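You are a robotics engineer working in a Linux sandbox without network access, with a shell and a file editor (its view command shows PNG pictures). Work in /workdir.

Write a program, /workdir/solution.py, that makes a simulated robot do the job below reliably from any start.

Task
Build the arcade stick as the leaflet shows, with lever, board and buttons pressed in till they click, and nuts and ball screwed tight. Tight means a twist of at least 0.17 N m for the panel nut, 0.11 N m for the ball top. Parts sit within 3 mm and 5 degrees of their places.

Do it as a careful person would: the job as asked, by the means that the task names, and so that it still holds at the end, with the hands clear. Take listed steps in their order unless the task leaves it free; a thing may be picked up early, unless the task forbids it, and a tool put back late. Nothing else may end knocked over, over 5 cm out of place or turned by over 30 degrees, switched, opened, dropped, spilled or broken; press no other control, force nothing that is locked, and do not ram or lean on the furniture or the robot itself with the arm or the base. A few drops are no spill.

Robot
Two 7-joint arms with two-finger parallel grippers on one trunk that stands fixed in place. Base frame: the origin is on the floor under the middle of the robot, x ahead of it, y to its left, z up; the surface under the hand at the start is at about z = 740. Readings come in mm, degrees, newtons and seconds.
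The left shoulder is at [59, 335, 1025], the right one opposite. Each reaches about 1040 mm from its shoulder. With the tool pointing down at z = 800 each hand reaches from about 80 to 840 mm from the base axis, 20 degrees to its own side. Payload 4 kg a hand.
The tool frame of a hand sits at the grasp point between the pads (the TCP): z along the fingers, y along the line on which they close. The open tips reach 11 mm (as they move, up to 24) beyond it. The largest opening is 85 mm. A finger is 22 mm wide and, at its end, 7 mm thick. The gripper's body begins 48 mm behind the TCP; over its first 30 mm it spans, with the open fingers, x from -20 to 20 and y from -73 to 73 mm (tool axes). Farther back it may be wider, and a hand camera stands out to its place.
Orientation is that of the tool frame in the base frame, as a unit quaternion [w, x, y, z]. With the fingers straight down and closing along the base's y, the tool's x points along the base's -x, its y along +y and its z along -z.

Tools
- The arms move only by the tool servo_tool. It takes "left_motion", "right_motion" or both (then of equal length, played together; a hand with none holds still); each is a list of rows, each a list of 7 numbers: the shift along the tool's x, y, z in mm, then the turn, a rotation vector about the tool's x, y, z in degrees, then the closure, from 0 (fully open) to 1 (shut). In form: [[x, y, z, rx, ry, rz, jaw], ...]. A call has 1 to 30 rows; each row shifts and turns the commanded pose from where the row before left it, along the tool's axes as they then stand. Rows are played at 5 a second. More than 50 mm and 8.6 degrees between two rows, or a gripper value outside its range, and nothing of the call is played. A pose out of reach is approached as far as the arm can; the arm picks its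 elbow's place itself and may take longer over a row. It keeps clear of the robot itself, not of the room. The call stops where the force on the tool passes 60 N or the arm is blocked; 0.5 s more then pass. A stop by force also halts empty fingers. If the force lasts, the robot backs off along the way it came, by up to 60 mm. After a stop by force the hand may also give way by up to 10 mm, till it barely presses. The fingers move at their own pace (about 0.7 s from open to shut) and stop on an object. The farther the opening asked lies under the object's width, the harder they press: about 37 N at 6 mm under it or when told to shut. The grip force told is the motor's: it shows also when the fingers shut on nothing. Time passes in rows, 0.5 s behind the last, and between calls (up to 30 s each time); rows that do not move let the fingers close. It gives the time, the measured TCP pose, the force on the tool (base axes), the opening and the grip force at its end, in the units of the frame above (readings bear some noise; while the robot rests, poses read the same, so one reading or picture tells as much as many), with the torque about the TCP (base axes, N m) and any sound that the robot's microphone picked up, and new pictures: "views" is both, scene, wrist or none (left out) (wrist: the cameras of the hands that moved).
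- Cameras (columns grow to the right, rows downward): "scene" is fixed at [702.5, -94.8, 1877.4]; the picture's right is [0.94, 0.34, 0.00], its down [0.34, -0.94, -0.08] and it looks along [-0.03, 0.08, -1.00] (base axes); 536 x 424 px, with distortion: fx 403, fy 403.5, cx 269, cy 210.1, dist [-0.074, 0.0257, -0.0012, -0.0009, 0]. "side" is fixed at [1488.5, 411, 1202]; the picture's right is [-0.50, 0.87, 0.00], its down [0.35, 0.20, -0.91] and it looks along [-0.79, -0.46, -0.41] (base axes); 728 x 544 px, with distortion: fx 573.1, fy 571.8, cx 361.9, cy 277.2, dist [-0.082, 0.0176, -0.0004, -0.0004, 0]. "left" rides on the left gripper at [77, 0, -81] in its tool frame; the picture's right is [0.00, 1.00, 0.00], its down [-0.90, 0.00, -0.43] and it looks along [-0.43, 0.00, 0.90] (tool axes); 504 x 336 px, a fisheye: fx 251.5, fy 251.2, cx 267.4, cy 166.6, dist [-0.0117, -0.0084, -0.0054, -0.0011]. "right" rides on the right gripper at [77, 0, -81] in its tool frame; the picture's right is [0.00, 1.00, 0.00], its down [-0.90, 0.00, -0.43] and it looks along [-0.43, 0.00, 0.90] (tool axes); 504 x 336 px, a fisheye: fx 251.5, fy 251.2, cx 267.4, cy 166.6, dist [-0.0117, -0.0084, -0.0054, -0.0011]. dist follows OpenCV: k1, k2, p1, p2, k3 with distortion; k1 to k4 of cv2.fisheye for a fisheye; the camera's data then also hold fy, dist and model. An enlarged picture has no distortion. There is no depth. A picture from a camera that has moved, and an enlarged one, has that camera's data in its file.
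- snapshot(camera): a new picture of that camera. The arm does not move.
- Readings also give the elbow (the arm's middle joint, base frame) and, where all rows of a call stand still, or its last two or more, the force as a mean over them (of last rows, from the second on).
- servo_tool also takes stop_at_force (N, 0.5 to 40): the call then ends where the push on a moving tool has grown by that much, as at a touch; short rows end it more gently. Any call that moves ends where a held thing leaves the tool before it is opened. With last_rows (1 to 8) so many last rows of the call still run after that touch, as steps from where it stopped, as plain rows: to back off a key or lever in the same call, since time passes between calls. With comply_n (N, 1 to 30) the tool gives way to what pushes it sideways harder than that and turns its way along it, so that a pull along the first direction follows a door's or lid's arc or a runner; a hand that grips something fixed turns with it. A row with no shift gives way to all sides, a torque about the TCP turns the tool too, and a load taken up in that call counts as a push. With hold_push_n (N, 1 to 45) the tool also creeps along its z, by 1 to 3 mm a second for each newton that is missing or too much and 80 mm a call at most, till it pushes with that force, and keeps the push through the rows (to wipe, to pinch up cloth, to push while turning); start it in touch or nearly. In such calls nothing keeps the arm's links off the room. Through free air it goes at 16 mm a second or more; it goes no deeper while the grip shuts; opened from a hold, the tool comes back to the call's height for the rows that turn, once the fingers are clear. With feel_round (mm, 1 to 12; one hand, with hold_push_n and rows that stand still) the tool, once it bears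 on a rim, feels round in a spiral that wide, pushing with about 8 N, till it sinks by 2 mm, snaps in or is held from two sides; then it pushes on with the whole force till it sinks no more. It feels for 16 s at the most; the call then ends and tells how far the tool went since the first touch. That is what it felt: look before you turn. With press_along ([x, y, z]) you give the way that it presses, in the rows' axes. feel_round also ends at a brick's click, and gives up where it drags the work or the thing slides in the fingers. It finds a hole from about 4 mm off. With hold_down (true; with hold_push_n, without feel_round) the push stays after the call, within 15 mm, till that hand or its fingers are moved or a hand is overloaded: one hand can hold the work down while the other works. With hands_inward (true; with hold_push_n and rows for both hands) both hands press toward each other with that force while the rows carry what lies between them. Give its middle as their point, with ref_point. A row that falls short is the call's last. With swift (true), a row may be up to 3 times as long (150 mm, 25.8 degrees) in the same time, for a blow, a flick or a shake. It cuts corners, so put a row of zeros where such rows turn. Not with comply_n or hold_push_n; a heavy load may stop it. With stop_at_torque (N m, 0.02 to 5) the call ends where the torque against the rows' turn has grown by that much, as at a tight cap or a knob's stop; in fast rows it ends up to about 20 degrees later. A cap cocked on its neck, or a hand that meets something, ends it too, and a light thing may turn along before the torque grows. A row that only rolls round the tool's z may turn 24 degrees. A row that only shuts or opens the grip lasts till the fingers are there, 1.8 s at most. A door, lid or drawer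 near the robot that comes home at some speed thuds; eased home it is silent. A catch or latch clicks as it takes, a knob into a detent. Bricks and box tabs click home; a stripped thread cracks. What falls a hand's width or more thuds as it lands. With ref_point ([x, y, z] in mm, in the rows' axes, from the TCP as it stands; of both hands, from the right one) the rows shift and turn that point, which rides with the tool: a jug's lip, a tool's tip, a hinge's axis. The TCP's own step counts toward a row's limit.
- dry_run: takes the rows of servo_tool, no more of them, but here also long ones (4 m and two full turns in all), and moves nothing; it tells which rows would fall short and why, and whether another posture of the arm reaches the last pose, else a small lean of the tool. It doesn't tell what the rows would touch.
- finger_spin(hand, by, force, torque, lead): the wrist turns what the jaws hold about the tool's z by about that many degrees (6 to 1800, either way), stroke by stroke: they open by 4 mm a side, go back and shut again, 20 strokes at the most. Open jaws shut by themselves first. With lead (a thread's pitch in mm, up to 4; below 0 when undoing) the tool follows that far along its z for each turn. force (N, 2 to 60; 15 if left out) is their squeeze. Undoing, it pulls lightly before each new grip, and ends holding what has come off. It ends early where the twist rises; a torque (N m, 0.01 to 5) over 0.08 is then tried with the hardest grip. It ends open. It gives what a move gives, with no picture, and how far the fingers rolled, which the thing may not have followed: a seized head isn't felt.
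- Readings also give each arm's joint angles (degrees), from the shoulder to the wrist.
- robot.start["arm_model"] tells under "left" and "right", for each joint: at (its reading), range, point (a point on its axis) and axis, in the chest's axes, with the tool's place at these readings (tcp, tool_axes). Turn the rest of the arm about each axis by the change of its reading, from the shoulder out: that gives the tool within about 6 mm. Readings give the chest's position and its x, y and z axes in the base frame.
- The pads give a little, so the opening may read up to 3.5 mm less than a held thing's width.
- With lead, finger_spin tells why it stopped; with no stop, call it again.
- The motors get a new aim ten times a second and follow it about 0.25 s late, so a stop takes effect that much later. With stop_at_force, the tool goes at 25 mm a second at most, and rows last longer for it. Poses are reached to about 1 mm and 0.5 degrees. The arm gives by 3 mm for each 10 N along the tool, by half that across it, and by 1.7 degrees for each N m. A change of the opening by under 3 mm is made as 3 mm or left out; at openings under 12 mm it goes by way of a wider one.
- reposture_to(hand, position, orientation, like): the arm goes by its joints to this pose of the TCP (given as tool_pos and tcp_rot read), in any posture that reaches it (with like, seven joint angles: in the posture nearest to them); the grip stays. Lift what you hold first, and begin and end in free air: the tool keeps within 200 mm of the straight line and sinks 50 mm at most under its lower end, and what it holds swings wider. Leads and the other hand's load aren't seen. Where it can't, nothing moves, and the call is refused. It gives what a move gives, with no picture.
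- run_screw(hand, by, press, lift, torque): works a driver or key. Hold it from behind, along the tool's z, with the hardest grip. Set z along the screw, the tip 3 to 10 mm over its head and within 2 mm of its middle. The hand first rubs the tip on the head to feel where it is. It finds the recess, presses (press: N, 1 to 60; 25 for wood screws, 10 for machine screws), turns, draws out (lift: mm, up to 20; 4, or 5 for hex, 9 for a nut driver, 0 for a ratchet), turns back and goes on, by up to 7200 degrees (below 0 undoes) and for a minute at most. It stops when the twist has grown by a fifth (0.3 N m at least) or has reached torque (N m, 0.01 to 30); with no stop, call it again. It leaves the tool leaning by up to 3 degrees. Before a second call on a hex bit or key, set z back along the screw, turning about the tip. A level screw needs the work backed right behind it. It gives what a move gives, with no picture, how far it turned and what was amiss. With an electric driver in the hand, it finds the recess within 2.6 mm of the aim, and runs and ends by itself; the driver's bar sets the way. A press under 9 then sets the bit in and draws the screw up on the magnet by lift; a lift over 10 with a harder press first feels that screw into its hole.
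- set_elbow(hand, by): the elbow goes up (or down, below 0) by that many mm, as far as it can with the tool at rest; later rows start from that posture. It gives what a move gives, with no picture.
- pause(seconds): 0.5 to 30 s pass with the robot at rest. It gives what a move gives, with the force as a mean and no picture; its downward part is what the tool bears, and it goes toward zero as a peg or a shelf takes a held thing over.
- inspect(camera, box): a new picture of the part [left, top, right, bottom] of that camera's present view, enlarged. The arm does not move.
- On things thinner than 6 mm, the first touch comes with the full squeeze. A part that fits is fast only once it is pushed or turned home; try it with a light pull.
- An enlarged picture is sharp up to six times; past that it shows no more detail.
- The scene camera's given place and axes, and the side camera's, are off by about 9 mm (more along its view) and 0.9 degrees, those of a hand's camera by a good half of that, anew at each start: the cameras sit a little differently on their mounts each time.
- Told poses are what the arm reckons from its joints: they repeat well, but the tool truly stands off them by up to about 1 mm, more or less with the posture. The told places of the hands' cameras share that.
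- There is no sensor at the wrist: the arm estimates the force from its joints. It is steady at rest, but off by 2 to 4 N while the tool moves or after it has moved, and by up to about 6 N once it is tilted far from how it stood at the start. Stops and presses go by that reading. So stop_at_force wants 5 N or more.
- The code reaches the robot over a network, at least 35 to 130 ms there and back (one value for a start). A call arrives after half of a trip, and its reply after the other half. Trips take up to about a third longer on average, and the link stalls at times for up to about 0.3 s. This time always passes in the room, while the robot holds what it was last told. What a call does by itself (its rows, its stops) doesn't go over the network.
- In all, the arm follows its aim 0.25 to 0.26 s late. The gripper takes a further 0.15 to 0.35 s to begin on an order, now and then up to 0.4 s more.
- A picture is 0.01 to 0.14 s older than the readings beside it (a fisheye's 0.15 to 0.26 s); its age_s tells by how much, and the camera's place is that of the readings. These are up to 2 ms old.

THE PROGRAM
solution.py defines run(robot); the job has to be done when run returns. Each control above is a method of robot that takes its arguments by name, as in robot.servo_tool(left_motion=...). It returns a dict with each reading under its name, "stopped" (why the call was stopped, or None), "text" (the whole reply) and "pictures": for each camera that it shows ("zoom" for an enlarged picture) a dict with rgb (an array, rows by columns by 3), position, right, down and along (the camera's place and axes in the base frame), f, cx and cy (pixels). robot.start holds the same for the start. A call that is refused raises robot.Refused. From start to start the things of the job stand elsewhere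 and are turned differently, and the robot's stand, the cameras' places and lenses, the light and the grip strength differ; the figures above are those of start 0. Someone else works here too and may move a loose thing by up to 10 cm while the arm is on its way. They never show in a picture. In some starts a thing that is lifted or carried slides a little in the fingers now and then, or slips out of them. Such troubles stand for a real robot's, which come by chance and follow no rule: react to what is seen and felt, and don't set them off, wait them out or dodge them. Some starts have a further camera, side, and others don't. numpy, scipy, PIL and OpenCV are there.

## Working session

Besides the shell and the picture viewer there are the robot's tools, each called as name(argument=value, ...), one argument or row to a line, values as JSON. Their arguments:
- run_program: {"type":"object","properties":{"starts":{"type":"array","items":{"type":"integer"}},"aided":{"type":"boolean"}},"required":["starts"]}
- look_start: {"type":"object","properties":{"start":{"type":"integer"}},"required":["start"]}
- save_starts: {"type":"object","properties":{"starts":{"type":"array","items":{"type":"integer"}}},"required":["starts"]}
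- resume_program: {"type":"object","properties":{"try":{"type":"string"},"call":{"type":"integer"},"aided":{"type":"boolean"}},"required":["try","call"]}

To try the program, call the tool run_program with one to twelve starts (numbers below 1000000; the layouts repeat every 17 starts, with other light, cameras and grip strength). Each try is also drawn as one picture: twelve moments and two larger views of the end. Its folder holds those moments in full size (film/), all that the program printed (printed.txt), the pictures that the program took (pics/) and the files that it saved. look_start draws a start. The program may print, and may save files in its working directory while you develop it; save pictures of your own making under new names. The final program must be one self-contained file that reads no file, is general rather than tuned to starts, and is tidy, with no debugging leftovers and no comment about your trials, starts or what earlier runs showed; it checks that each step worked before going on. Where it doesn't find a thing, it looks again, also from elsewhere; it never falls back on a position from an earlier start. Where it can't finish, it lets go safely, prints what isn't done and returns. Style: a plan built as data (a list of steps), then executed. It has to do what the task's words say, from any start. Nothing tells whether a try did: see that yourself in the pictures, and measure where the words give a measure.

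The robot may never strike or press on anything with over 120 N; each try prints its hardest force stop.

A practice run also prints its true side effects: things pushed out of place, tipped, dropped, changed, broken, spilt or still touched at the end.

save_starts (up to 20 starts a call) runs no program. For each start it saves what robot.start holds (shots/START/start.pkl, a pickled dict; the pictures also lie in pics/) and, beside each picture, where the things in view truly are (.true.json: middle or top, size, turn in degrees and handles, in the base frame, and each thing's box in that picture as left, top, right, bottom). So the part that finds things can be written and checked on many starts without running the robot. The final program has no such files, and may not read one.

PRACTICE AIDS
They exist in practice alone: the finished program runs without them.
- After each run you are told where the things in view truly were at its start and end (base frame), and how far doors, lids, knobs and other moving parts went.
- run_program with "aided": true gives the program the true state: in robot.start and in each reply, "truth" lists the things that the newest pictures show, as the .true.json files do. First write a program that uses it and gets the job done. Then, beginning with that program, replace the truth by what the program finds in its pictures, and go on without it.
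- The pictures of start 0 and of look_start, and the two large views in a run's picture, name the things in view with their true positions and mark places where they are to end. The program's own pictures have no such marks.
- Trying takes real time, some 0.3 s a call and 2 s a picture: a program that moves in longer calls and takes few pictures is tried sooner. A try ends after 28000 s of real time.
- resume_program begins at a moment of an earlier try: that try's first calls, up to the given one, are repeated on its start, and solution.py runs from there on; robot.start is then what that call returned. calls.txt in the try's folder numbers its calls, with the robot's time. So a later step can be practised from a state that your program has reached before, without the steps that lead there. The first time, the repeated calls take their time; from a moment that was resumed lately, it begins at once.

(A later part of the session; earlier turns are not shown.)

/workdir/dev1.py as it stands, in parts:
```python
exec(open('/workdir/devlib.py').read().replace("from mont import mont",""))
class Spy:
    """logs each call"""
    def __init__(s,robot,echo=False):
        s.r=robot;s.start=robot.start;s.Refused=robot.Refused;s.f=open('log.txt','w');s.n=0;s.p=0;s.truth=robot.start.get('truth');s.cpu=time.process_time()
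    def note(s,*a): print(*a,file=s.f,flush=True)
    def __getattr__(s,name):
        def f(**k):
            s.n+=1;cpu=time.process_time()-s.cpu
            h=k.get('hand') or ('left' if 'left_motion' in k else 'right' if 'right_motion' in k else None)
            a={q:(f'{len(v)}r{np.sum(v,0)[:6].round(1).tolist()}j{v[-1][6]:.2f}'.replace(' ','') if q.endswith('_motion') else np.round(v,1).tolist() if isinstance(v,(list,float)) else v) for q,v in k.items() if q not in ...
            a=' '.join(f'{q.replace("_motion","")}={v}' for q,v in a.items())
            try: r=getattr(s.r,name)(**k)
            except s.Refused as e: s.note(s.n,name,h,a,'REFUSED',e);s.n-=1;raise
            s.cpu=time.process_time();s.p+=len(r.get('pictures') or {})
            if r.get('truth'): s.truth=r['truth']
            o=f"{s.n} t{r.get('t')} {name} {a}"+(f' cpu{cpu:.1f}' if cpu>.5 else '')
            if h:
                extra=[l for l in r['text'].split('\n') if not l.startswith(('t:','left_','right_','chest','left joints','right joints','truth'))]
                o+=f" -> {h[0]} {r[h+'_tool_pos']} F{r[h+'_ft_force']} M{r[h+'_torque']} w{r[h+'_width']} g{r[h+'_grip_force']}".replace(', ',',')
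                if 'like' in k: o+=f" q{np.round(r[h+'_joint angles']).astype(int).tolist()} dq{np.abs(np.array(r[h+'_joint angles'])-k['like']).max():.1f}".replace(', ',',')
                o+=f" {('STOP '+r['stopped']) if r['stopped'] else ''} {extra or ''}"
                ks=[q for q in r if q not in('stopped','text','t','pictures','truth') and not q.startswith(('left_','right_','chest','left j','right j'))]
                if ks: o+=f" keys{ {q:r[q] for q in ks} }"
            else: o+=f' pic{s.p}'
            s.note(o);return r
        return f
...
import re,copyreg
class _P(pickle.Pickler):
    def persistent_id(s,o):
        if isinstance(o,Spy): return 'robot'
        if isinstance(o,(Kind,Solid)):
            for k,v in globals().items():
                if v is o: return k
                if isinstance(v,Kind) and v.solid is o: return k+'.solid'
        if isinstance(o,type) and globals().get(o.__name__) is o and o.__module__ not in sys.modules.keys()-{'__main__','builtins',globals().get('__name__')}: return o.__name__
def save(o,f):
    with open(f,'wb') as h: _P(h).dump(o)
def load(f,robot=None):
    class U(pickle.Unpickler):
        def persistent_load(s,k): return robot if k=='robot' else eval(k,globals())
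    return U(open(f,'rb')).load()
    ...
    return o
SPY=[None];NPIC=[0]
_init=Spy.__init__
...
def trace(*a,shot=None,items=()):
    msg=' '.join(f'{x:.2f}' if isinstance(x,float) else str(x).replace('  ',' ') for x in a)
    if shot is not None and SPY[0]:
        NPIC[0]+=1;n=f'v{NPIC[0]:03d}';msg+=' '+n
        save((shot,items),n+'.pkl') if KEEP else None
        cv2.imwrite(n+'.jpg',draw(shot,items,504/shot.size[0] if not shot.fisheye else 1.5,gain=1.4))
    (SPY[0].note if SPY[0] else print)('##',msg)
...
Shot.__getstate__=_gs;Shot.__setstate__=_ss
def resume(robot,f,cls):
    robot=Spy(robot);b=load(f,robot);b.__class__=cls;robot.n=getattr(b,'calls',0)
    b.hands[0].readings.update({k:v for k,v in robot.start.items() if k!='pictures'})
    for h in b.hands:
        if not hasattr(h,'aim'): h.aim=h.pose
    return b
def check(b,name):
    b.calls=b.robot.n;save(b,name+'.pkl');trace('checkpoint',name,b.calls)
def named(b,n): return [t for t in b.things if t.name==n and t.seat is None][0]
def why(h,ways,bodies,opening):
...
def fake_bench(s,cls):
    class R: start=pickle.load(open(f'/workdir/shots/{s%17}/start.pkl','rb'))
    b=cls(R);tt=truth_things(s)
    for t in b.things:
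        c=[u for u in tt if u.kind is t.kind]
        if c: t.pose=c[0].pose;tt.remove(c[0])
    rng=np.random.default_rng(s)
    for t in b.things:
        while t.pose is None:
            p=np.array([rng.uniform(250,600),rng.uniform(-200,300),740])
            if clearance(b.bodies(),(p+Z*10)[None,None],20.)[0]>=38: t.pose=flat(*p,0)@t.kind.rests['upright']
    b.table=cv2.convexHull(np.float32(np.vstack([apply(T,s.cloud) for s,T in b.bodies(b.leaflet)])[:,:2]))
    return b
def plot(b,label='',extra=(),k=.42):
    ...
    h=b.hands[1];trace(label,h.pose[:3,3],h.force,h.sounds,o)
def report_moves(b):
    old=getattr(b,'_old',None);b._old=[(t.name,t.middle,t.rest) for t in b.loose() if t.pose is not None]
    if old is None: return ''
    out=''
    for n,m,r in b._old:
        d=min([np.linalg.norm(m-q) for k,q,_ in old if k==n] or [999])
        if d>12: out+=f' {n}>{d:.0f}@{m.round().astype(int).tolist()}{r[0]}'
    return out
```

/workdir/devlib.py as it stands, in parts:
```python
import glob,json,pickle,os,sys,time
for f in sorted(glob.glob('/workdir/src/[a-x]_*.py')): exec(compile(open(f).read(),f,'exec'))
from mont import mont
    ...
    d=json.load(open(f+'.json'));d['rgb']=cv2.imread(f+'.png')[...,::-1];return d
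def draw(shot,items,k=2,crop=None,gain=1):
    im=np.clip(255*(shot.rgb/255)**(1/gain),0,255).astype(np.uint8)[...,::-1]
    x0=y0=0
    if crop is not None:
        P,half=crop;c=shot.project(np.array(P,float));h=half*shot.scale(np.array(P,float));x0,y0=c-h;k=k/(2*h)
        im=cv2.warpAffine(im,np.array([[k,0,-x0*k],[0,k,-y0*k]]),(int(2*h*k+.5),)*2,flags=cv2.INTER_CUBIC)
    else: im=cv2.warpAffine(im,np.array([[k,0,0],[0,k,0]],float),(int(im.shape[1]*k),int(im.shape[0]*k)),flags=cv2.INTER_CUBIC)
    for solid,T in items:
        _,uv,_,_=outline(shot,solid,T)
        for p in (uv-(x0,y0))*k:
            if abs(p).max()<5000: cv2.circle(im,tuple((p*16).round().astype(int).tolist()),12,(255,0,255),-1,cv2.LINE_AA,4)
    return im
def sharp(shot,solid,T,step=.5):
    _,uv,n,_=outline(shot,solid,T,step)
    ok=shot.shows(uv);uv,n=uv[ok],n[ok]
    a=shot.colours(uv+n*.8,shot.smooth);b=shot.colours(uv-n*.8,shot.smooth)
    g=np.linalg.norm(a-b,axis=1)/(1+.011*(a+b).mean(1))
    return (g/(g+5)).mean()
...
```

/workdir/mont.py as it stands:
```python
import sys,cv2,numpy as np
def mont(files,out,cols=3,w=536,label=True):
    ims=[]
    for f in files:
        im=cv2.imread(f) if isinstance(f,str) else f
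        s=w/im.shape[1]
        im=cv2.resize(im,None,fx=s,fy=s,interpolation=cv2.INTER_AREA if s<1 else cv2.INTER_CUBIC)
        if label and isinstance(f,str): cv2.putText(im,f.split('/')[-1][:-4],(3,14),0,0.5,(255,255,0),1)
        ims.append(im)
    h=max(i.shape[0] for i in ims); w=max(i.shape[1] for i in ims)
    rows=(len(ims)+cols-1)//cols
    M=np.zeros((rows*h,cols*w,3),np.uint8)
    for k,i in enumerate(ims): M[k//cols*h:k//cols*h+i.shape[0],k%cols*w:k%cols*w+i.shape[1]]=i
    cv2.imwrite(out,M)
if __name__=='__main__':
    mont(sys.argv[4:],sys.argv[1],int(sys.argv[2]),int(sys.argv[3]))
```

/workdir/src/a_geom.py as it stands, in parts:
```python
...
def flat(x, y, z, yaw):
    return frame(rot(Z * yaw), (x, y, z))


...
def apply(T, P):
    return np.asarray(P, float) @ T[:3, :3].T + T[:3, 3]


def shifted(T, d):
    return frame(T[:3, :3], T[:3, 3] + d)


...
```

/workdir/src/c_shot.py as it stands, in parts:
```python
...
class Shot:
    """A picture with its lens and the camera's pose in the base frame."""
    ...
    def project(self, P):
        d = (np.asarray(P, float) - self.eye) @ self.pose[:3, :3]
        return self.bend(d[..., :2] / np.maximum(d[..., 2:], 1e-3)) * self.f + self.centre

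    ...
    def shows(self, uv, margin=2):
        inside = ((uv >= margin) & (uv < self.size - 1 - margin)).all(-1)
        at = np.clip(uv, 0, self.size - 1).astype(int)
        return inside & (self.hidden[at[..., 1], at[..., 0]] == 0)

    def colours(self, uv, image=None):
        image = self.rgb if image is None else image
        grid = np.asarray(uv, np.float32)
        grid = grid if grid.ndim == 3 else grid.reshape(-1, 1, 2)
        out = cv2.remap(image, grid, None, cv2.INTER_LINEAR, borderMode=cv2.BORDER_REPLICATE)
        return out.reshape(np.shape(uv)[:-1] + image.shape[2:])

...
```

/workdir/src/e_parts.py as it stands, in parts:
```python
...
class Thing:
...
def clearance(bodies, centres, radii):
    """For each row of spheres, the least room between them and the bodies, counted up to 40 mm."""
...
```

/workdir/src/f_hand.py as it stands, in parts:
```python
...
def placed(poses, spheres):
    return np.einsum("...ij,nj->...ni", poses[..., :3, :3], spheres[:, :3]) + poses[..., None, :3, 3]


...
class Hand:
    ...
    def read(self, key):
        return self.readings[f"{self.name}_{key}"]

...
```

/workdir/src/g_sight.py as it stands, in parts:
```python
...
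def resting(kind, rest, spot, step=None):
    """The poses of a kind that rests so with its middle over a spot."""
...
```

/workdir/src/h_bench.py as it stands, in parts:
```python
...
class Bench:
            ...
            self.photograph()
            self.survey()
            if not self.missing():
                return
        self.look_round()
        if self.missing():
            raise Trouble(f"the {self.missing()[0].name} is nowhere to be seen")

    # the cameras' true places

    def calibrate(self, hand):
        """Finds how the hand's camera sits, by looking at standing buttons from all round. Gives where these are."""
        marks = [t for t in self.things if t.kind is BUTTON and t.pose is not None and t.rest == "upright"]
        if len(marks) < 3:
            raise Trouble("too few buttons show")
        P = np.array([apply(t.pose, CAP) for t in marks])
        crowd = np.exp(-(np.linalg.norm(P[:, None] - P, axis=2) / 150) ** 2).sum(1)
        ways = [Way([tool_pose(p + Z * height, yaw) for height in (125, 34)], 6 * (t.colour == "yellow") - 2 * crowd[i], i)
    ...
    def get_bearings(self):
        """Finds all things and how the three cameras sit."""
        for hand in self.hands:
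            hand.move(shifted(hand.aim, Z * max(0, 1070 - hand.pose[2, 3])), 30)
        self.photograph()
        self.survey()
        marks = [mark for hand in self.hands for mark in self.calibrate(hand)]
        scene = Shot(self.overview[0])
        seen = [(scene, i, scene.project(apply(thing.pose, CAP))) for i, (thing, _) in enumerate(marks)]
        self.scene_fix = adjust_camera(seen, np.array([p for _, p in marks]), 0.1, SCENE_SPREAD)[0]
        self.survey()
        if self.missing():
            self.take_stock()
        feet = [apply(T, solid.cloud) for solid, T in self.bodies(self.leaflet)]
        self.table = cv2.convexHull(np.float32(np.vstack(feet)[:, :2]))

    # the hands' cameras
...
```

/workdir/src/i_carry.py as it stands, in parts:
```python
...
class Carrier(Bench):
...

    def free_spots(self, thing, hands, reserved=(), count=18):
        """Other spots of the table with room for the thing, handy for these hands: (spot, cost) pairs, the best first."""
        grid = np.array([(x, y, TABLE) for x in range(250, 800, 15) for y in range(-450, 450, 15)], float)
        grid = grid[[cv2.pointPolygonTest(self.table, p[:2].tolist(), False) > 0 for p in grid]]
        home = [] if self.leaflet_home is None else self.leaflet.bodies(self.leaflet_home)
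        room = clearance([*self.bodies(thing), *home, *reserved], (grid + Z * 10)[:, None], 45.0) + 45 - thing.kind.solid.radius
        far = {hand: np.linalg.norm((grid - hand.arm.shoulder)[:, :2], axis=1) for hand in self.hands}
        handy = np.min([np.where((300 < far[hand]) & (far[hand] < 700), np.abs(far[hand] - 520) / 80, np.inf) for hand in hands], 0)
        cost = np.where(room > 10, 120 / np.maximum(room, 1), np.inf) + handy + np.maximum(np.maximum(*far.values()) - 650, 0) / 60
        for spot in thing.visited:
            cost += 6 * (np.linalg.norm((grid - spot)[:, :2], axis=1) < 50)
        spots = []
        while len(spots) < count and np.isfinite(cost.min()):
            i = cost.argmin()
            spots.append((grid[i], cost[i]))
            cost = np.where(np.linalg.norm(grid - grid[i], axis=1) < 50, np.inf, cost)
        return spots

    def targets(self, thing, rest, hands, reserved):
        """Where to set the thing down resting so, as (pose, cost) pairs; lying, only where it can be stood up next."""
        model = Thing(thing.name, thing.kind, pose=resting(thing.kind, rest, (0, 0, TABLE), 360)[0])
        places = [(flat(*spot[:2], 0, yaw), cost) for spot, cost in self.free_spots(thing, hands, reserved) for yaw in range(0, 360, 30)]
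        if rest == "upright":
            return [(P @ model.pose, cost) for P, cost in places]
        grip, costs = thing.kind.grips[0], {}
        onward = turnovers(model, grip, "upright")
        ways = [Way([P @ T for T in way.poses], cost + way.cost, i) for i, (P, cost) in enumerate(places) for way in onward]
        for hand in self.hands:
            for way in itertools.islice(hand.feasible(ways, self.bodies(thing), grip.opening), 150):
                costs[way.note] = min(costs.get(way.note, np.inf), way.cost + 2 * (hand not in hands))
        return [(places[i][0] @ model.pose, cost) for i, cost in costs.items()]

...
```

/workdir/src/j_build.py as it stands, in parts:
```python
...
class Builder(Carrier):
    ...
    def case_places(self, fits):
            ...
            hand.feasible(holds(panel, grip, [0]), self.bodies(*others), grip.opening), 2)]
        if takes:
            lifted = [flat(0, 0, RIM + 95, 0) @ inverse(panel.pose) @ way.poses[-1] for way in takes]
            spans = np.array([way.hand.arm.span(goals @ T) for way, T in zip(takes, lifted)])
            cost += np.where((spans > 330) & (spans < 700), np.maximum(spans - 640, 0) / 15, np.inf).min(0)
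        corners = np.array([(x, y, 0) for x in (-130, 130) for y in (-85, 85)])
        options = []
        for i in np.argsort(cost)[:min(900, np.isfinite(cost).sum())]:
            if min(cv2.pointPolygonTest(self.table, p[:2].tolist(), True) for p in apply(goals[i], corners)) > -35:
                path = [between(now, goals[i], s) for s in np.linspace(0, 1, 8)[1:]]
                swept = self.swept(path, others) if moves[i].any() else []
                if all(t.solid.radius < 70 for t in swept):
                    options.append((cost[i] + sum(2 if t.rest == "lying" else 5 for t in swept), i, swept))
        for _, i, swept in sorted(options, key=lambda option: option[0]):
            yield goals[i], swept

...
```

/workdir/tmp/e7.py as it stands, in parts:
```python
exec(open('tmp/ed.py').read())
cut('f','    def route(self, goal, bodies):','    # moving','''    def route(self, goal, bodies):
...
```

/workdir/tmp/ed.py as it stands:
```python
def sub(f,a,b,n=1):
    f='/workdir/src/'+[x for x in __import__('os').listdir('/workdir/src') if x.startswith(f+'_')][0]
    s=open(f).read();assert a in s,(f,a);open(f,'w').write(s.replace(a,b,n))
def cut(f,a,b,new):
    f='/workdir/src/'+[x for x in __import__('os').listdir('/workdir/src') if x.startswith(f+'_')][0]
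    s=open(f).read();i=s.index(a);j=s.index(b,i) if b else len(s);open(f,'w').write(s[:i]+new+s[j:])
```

View /workdir/tmp/m.png

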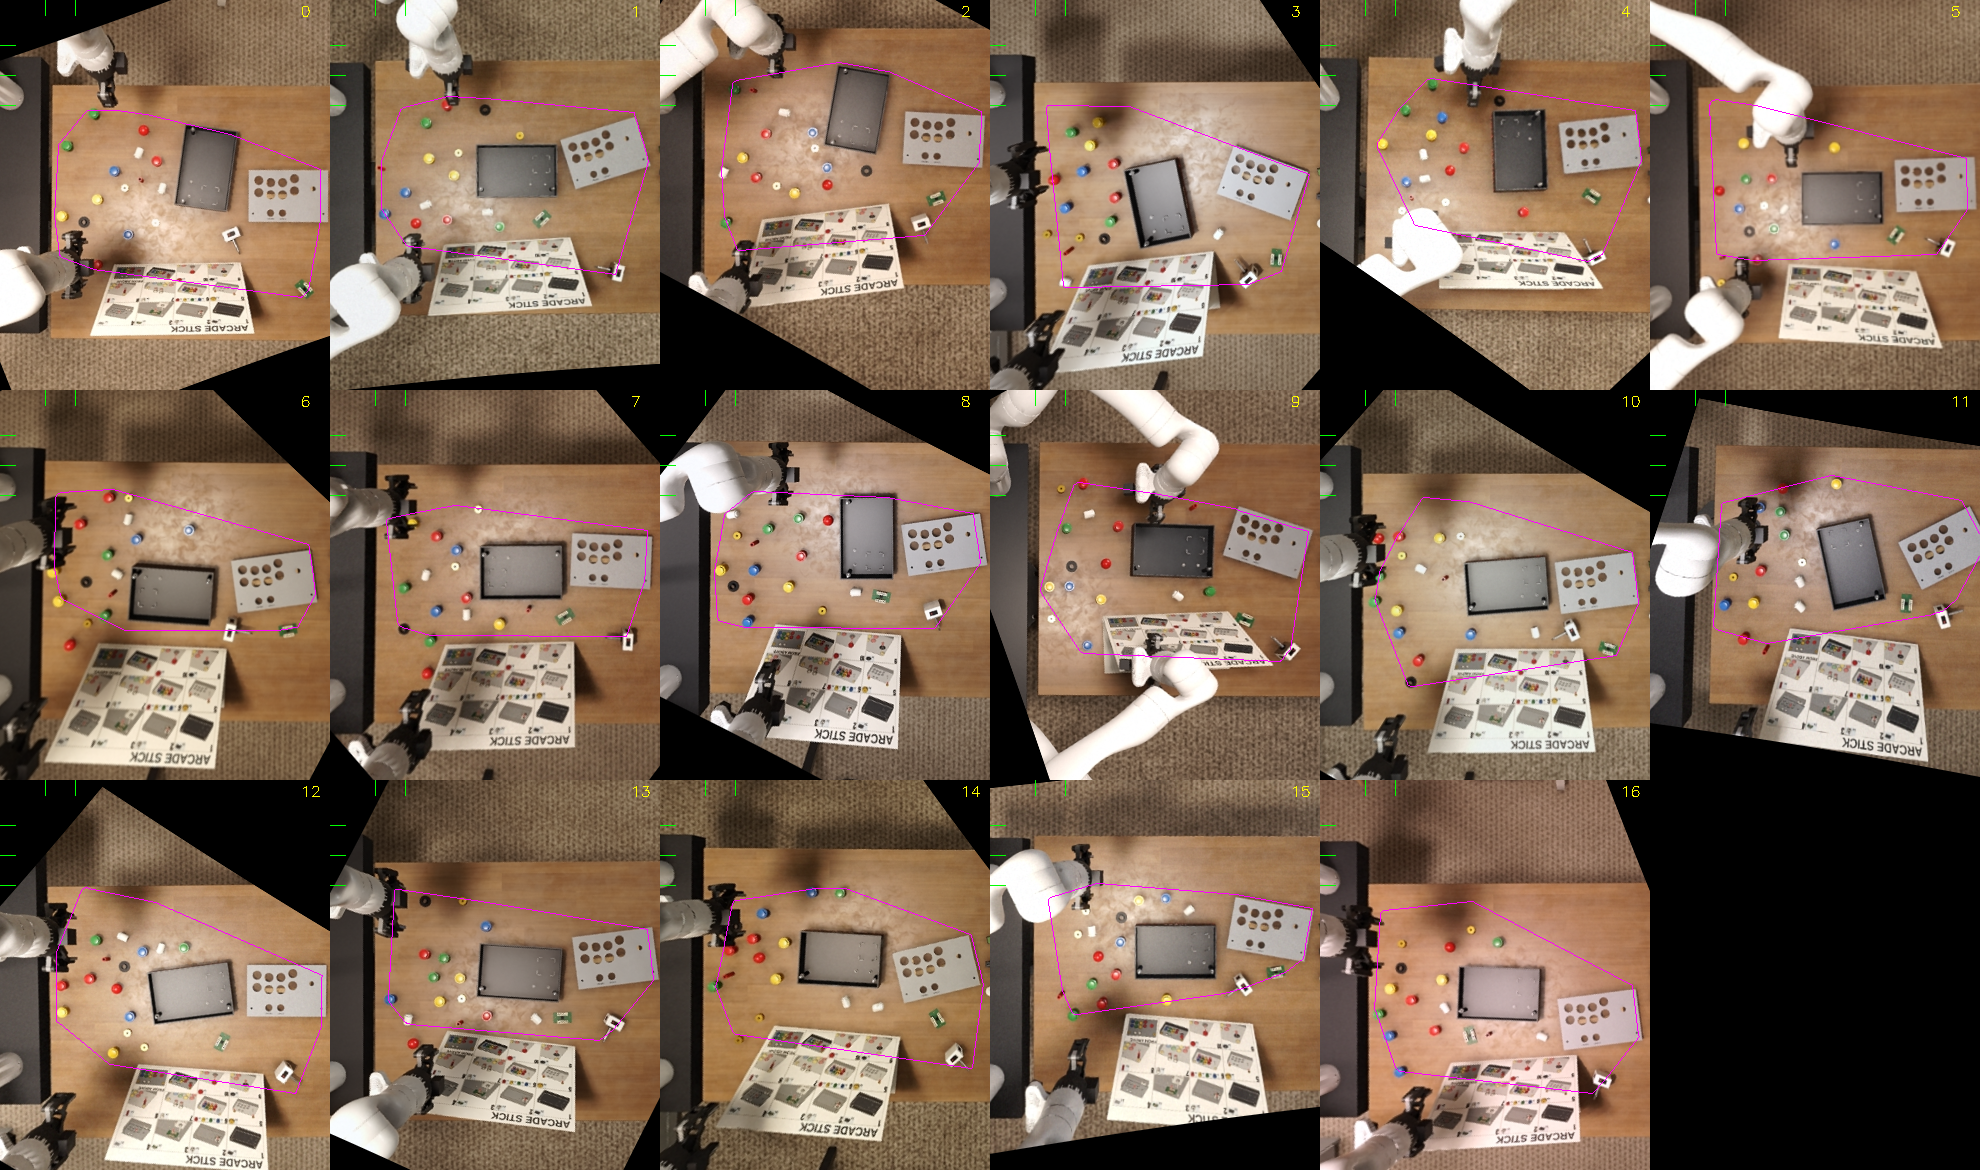

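```bash
cd /workdir && cat src/c_shot.py | sed -n 1,134p; ls runs | tail -8; ls runs/027_start3 | head -30
```

```text
# ---------------------------------------------------------------- pictures

# Brightness and two colour differences; these weigh more, so that shadows count for less than things.
TONES = np.array([[12, 12, 12], [60, -60, 0], [30, 30, -60]], np.float32)


class Shot:
    """A picture with its lens and the camera's pose in the base frame."""

    def __init__(self, picture, fix=np.eye(4)):
        self.rgb = np.asarray(picture["rgb"], np.float32)
        u, _, vt = np.linalg.svd(np.column_stack([picture["right"], picture["down"], picture["along"]]))
        self.told = frame(u @ vt, picture["position"])
        self.pose = self.told @ fix
        self.f = np.array([picture["f"], picture.get("fy", picture["f"])], float)
        self.centre = np.array([picture["cx"], picture["cy"]], float)
        self.dist = picture.get("dist")
        self.fisheye = picture.get("model") == "fisheye"
        self.size = np.array(self.rgb.shape[1::-1])
        self.hidden = np.zeros(self.rgb.shape[:2], np.uint8)
        self.smooth = cv2.GaussianBlur(self.rgb, (0, 0), 0.7)
        self.tone = cv2.transform(np.log(self.smooth + 30), TONES)
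        self.fields, self.blockers = {}, []

    @property
    def eye(self):
        return self.pose[:3, 3]

    def bend(self, xy):
        if self.dist is None:
            return xy
        k, r2 = self.dist, (xy * xy).sum(-1, keepdims=True) + 1e-12
        if self.fisheye:
            t = np.arctan(np.sqrt(r2))
            s = np.minimum(t * t, 1.4)
            return xy * t * (1 + s * (k[0] + s * (k[1] + s * (k[2] + s * k[3])))) / np.sqrt(r2)
        r2 = np.minimum(r2, 1.5)
        p = np.array([k[3], k[2]])
        return xy * (1 + r2 * (k[0] + r2 * (k[1] + r2 * k[4])) + 2 * (xy @ p)[..., None]) + r2 * p

    def project(self, P):
        d = (np.asarray(P, float) - self.eye) @ self.pose[:3, :3]
        return self.bend(d[..., :2] / np.maximum(d[..., 2:], 1e-3)) * self.f + self.centre

    def rays(self, uv):
        seen = (np.asarray(uv, float) - self.centre) / self.f
        xy = seen + 1e-9
        for _ in range(40 if self.dist is not None else 0):
            xy = xy + seen - self.bend(xy)
        return unit(np.concatenate([xy, np.ones_like(xy[..., :1])], -1) @ self.pose[:3, :3].T)

    def on_plane(self, uv, z):
        d = self.rays(uv)
        return self.eye + d * (z - self.eye[2]) / d[..., 2:]

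    def shows(self, uv, margin=2):
        inside = ((uv >= margin) & (uv < self.size - 1 - margin)).all(-1)
        at = np.clip(uv, 0, self.size - 1).astype(int)
        return inside & (self.hidden[at[..., 1], at[..., 0]] == 0)

    def colours(self, uv, image=None):
        image = self.rgb if image is None else image
        grid = np.asarray(uv, np.float32)
        grid = grid if grid.ndim == 3 else grid.reshape(-1, 1, 2)
        out = cv2.remap(image, grid, None, cv2.INTER_LINEAR, borderMode=cv2.BORDER_REPLICATE)
        return out.reshape(np.shape(uv)[:-1] + image.shape[2:])

    def hide(self, mask):
        self.hidden = self.hidden | mask
        for key, field in self.fields.items():
            if key != "tints":
                field[1:-1, 1:-1][mask > 0] = 0

    def scale(self, P):
        """Pixels per millimetre at P."""
        across = unit(np.cross(P - self.eye, self.pose[:3, 1]))
        return float(np.linalg.norm(self.project(P + across) - self.project(P)))


def reduced(picture, k):
    """An enlarged picture, scaled down by k."""
    rgb = cv2.resize(np.asarray(picture["rgb"]), None, fx=k, fy=k, interpolation=cv2.INTER_AREA)
    return dict(picture, rgb=rgb, f=k * picture["f"], fy=k * picture.get("fy", picture["f"]),
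                cx=k * (picture["cx"] + 0.5) - 0.5, cy=k * (picture["cy"] + 0.5) - 0.5)


def top_view(whole, tiles, low, high, plane):
    """A picture and its enlarged tiles, redrawn as seen straight down with 1 mm a pixel on the plane."""
    eye = whole.eye
    xs, ys = np.meshgrid(np.arange(low[0], high[0]), np.arange(high[1], low[1], -1))
    P = np.dstack([xs, ys, np.full(xs.shape, plane)]).astype(np.float32)
    uv = whole.project(P)
    rgb, seen = whole.colours(uv), whole.shows(uv)
    plain = rgb.copy()
    for tile in tiles:
        uv = tile.project(P)
        inside = tile.shows(uv, 4) & seen
        if inside.sum() > 500:
            sharp = tile.colours(uv)[inside]
            rgb[inside] = sharp * np.median((plain[inside][::7] + 1) / (sharp[::7] + 1), axis=0)
    view = Shot({"rgb": rgb, "position": eye, "right": X, "down": -Y, "along": -Z, "f": eye[2] - plane,
                 "cx": eye[0] - low[0], "cy": high[1] - eye[1]})
    view.hidden = (~seen).astype(np.uint8)
    return view


def ramp(value, off, on):
    return np.clip((value - off) / (on - off), 0, 1)


def tints(shot):
    """Per pixel, how much it looks like each of the kit's colours, as against the table round it."""
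    if "tints" not in shot.fields:
        image = np.clip(shot.smooth, 1, 255)
        hue, sat, value = cv2.split(cv2.cvtColor(image / 255, cv2.COLOR_RGB2HSV))
        woody = (shot.hidden == 0) & (sat > 0.3) & (value > 0.15) & (hue > 14) & (hue < 40)
        wood = np.median(hue[woody]) if woody.sum() > 500 else 28.0
        small = cv2.resize(image, None, fx=0.125, fy=0.125, interpolation=cv2.INTER_AREA).astype(np.uint8)
        ground = cv2.resize(cv2.medianBlur(small, 15), tuple(shot.size.tolist())) + 1.0
        hue = wrap(hue - wood)
        out = {"red": ramp(hue, -10, -15) * ramp(hue, -65, -50) * ramp(sat, 0.25, 0.4),
               "yellow": ramp(hue, 7, 12) * ramp(hue, 45, 35) * ramp(sat, 0.15, 0.3),
               "green": ramp(np.abs(hue - 100), 60, 45) * ramp(sat, 0.12, 0.25),
               "blue": ramp(np.abs(wrap(hue + 170)), 40, 25) * ramp(sat, 0.12, 0.25)}
        out = {name: tint * ramp(value, 0.05, 0.1) for name, tint in out.items()}
        neutral = np.maximum(ramp(sat, 0.42, 0.28), ramp(value, 0.16, 0.1))
        out["white"] = ramp(image[..., 2] / ground[..., 2], 1.08, 1.25) * neutral
        out["black"] = ramp(image[..., 0] / ground[..., 0], 0.85, 0.7) * neutral
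        out["brass"] = np.maximum(out["yellow"], out["white"])
        out["grey"] = neutral
        shot.fields["tints"] = {name: (tint * (shot.hidden == 0)).astype(np.float32) for name, tint in out.items()}
    return shot.fields["tints"]
033_start3
034_start3
035_start3
036_start3
037_start3
038_start3
039_start3
040_start3
calls.txt
film
film.png
log.txt
pics
printed.txt
s15.pkl
s16.pkl
solution.py
v001.jpg
v001.pkl
v002.jpg
v002.pkl
v003.jpg
v003.pkl
v004.jpg
v004.pkl
v005.jpg
v005.pkl
v006.jpg
v006.pkl
v007.jpg
v007.pkl
v008.jpg
v008.pkl
v009.jpg
v009.pkl
v010.jpg
v010.pkl
v011.jpg
```

```bash
cd /workdir && cat > tmp/edges2.py <<'E'
exec(open('/workdir/dev1.py').read())
for s in range(17):
    st=pickle.load(open(f'/workdir/shots/{s}/start.pkl','rb'))
    sh=Shot(st['pictures']['scene'])
    ys=np.arange(150,640,3.)
    P=np.dstack([*np.meshgrid(np.arange(280,1000,6.),ys),np.full((len(ys),120),TABLE)])
    tone=sh.colours(sh.project(P),sh.tone)
    step=np.linalg.norm(np.median(tone[4:]-tone[:-4],axis=1),axis=1)
    i=step.argmax();o=step.copy();o[max(0,i-7):i+8]=0
    print(s,ys[i+2],step[i].round(1),'second',ys[o.argmax()+2],o.max().round(1))
E
python3 tmp/edges2.py
```

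```text
0 366.0 10.7 second 489.0 1.5
1 450.0 9.1 second 174.0 8.6
2 558.0 10.5 second 603.0 1.8
3 378.0 20.6 second 516.0 2.2
4 453.0 5.8 second 246.0 2.4
5 366.0 7.6 second 159.0 1.4
6 408.0 18.7 second 528.0 1.6
7 402.0 20.2 second 513.0 2.4
8 474.0 8.4 second 438.0 1.6
9 474.0 11.2 second 204.0 5.7
10 372.0 19.8 second 444.0 2.1
11 459.0 12.7 second 327.0 1.3
12 300.0 14.7 second 222.0 1.5
13 378.0 10.8 second 408.0 1.8
14 423.0 21.0 second 522.0 2.7
15 465.0 14.7 second 162.0 4.8
16 306.0 13.7 second 339.0 2.5
```

```bash
cd /workdir && python3 - <<'E'
exec(open('tmp/ed.py').read())
sub('h','''        feet = [apply(T, solid.cloud) for solid, T in self.bodies(self.leaflet)]
        self.table = cv2.convexHull(np.float32(np.vstack(feet)[:, :2]))
''','''        self.measure_table(Shot(self.overview[0], self.scene_fix))
''')
sub('h','''    # the cameras' true places
''','''    def measure_table(self, shot):
        """Finds the stretch of table to work on: what the parts span, and on to its left edge where that shows."""
        feet = np.vstack([apply(T, solid.cloud) for solid, T in self.bodies(self.leaflet)])[:, :2]
        low, high = feet.min(0), feet.max(0)
        xs, ys = np.meshgrid(np.arange(low[0], high[0], 6), high[1] + np.arange(0, 330, 3))
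        tone = shot.colours(shot.project(np.dstack([xs, ys, np.full(xs.shape, TABLE)])), shot.tone)
        step = np.linalg.norm(np.median(tone[4:] - tone[:-4], axis=1), axis=1)
        if step.max() > 4:
            high[1] = max(high[1], ys[step.argmax(), 0] - 15)
        self.table = low, high

    def inset(self, P):
        """How far points lie within that stretch."""
        return np.minimum(P[..., :2] - self.table[0], self.table[1] - P[..., :2]).min(-1)

    # the cameras' true places
''')
cut('i','    def free_spots(','        if rest == "upright":\n            return [(P @','''    def free_places(self, thing, model, hands, reserved, count=18):
        """Places with room for the thing, lying as its model does, handy for these hands: (shift and turn, cost) pairs."""
        home = [] if self.leaflet_home is None else self.leaflet.bodies(self.leaflet_home)
        bodies = [*self.bodies(thing), *home, *reserved]

        def room(P):
            return np.minimum(clearance(bodies, (P + Z * 10)[..., None, :], 45.0) + 45, self.inset(P) + 10)

        foot = cv2.convexHull(np.float32(apply(model.pose, model.solid.cloud)[:, :2]))[:, 0]
        foot = np.c_[foot, np.zeros(len(foot))]
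        grid = np.array([(x, y, TABLE) for x in range(250, 800, 15) for y in range(-450, 520, 15)], float)
        spare = room(grid) - np.ptp(foot, axis=0)[:2].min() / 2
        far = {hand: np.linalg.norm((grid - hand.arm.shoulder)[:, :2], axis=1) for hand in self.hands}
        handy = np.min([np.where((300 < far[hand]) & (far[hand] < 700), np.abs(far[hand] - 520) / 80, np.inf) for hand in hands], 0)
        awkward = handy + np.maximum(np.maximum(*far.values()) - 650, 0) / 60
        for spot in thing.visited:
            awkward += 6 * (np.linalg.norm((grid - spot)[:, :2], axis=1) < 50)
        cost, places = np.where(spare > 10, awkward + 120 / np.maximum(spare, 1), np.inf), []
        for _ in range(count):
            i = cost.argmin()
            if np.isfinite(cost[i]):
                turns = np.array([flat(*grid[i], yaw) for yaw in range(0, 360, 30)])
                places += [(shifted(P, -Z * TABLE), awkward[i] + 120 / free)
                           for P, free in zip(turns, room(placed(turns, foot)).min(1)) if free > 10]
                cost[np.linalg.norm(grid - grid[i], axis=1) < 50] = np.inf
        return places

    def targets(self, thing, rest, hands, reserved):
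        """Where to set the thing down resting so, as (pose, cost) pairs; lying, only where it can be stood up next."""
        model = Thing(thing.name, thing.kind, pose=resting(thing.kind, rest, (0, 0, TABLE), 360)[0])
        places = self.free_places(thing, model, hands, reserved)
''')
sub('j','''            if min(cv2.pointPolygonTest(self.table, p[:2].tolist(), True) for p in apply(goals[i], corners)) > -35:''','''            if self.inset(apply(goals[i], corners)).min() > -10:''')
s=open('dev1.py').read()
s=s.replace("    b.table=cv2.convexHull(np.float32(np.vstack([apply(T,s.cloud) for s,T in b.bodies(b.leaflet)])[:,:2]))\n","    b.measure_table(sh)\n")
s=s.replace("    rng=np.random.default_rng(s)\n    for t in b.things:\n        while t.pose is None:\n            p=np.array([rng.uniform(250,600),rng.uniform(-200,300),740])","    rng=np.random.default_rng(s);sh=Shot(R.start['pictures']['scene'])\n    for t in b.things:\n        while t.pose is None:\n            p=np.array([rng.uniform(250,600),rng.uniform(-200,250),740])")
open('dev1.py','w').write(s)
E
export OMP_NUM_THREADS=1 OPENBLAS_NUM_THREADS=1; time python3 dry.py "range(17)"
```

```text
0 ok cpu12 calls512 nut small yellow small slide:case lever lever slide:leaflet board small slide:leaflet
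1 ok cpu16 calls510 blue small slide:case slide:leaflet lever lever board small small ball slide:leaflet
2 ok cpu11 calls490 slide:case lever lever board nut yellow small small
    WARN fit the lever left {'arm hits'} put
3 ok cpu14 calls525 ball slide:case slide:leaflet lever lever board nut small small small slide:leaflet
4 ok cpu11 calls531 dust yellow slide:case slide:leaflet lever lever board red green small small slide:leaflet
5 ok cpu12 calls512 small blue slide:case lever lever board green small ball
6 ok cpu11 calls469 small slide:case lever lever board small
7 ok cpu10 calls477 slide:case lever board small small sleeve ball
8 ok cpu13 calls485 slide:case lever lever board small small small small
9 ok cpu16 calls529 red slide:case slide:leaflet lever lever board yellow small small small slide:leaflet
10 ok cpu12 calls490 sleeve small slide:case lever slide:leaflet board small slide:leaflet
11 ok cpu10 calls470 small slide:case lever lever board small
12 ok cpu12 calls485 small slide:case slide:leaflet lever lever board nut small slide:leaflet
13 ok cpu15 calls515 nut blue green slide:case lever lever board small small small
14 ok cpu14 calls511 green blue slide:case slide:leaflet lever lever board small small slide:leaflet
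15 ok cpu13 calls494 red blue slide:case lever board small small small
16 ok cpu20 calls519 small green slide:case slide:leaflet lever lever small small small small slide:leaflet
real	1m58.515s
user	3m40.805s
sys	0m1.462s
```

```bash
cd /workdir && df -h . | tail -1 && head -20 src/a_geom.py && cat > build.py <<'E'
"""build.py dev|final -> solution.py"""
import sys,glob,re
src=''.join(open(f).read() for f in sorted(glob.glob('/workdir/src/[a-x]_*.py')))
if sys.argv[1]=='final':
    out=''.join(l for l in src.splitlines(True) if not re.match(r'\s*(trace|check)\(',l))
    assert 'trace(' not in out and 'report_moves' not in out
else:
    lib,dev=open('/workdir/devlib.py').read(),open('/workdir/dev1.py').read()
    def grab(s,a,b): i=s.index(a);return s[i:s.index(b,i) if b else None]
    out=src+'\n\nimport os,pickle,sys,time,traceback\nnp.set_printoptions(suppress=True,precision=2,linewidth=200)\n'
    out+=grab(lib,'def draw(','def sharp(')+grab(dev,'class Spy:','KINDS=')+grab(dev,'class _P(','def load(')
    out+=grab(dev,'SPY=[None]','def resume(')+grab(dev,'def check(','def named(')+grab(dev,'def report_moves(',None)
    out+='''
_run=run
def run(robot):
    spy=Spy(robot)
    try: _run(spy)
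    except Exception:
        spy.note('## CRASH',traceback.format_exc());print(traceback.format_exc())
'''
open('/workdir/'+(sys.argv[2] if len(sys.argv)>2 else 'solution.py'),'w').write(out)
print(len(out.splitlines()),'lines')
E
python3 build.py dev && python3 -c "import solution" && tail -60 solution.py | head -30
```

```text
/dev/vda        252G  2.4G   79G   3% /
import collections
import functools
import itertools
import math
import re

import cv2
import numpy as np
from scipy.optimize import least_squares
from scipy.spatial.transform import Rotation

# ---------------------------------------------------------------- geometry

X, Y, Z = np.eye(3)


def unit(v):
    v = np.asarray(v, float)
    return v / (np.sqrt((v * v).sum(-1, keepdims=True)) + 1e-12)

2075 lines
            a=' '.join(f'{q.replace("_motion","")}={v}' for q,v in a.items())
            try: r=getattr(s.r,name)(**k)
            except s.Refused as e: s.note(s.n,name,h,a,'REFUSED',e);s.n-=1;raise
            s.cpu=time.process_time();s.p+=len(r.get('pictures') or {})
            if r.get('truth'): s.truth=r['truth']
            o=f"{s.n} t{r.get('t')} {name} {a}"+(f' cpu{cpu:.1f}' if cpu>.5 else '')
            if h:
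                extra=[l for l in r['text'].split('\n') if not l.startswith(('t:','left_','right_','chest','left joints','right joints','truth'))]
                o+=f" -> {h[0]} {r[h+'_tool_pos']} F{r[h+'_ft_force']} M{r[h+'_torque']} w{r[h+'_width']} g{r[h+'_grip_force']}".replace(', ',',')
                if 'like' in k: o+=f" q{np.round(r[h+'_joint angles']).astype(int).tolist()} dq{np.abs(np.array(r[h+'_joint angles'])-k['like']).max():.1f}".replace(', ',',')
                o+=f" {('STOP '+r['stopped']) if r['stopped'] else ''} {extra or ''}"
                ks=[q for q in r if q not in('stopped','text','t','pictures','truth') and not q.startswith(('left_','right_','chest','left j','right j'))]
                if ks: o+=f" keys{ {q:r[q] for q in ks} }"
            else: o+=f' pic{s.p}'
            s.note(o);return r
        return f
class _P(pickle.Pickler):
    def persistent_id(s,o):
        if isinstance(o,Spy): return 'robot'
        if isinstance(o,(Kind,Solid)):
            for k,v in globals().items():
                if v is o: return k
                if isinstance(v,Kind) and v.solid is o: return k+'.solid'
        if isinstance(o,type) and globals().get(o.__name__) is o and o.__module__ not in sys.modules.keys()-{'__main__','builtins',globals().get('__name__')}: return o.__name__
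def save(o,f):
    with open(f,'wb') as h: _P(h).dump(o)
SPY=[None];NPIC=[0]
_init=Spy.__init__
def _i(s,r,**k): _init(s,r,**k);SPY[0]=s
Spy.__init__=_i
```

```bash
cd /workdir && python3 - <<'E'
s=open('dev1.py').read()
s=s.replace("    b.calls=b.robot.n;save(b,name+'.pkl');trace('checkpoint',name,b.calls)","    b.calls=b.robot.n;trace('checkpoint',name,b.calls)\n    try: save(b,name+'.pkl')\n    except Exception as e: trace('no checkpoint',e)")
open('dev1.py','w').write(s)
E
python3 build.py dev
```

```text
2077 lines
```

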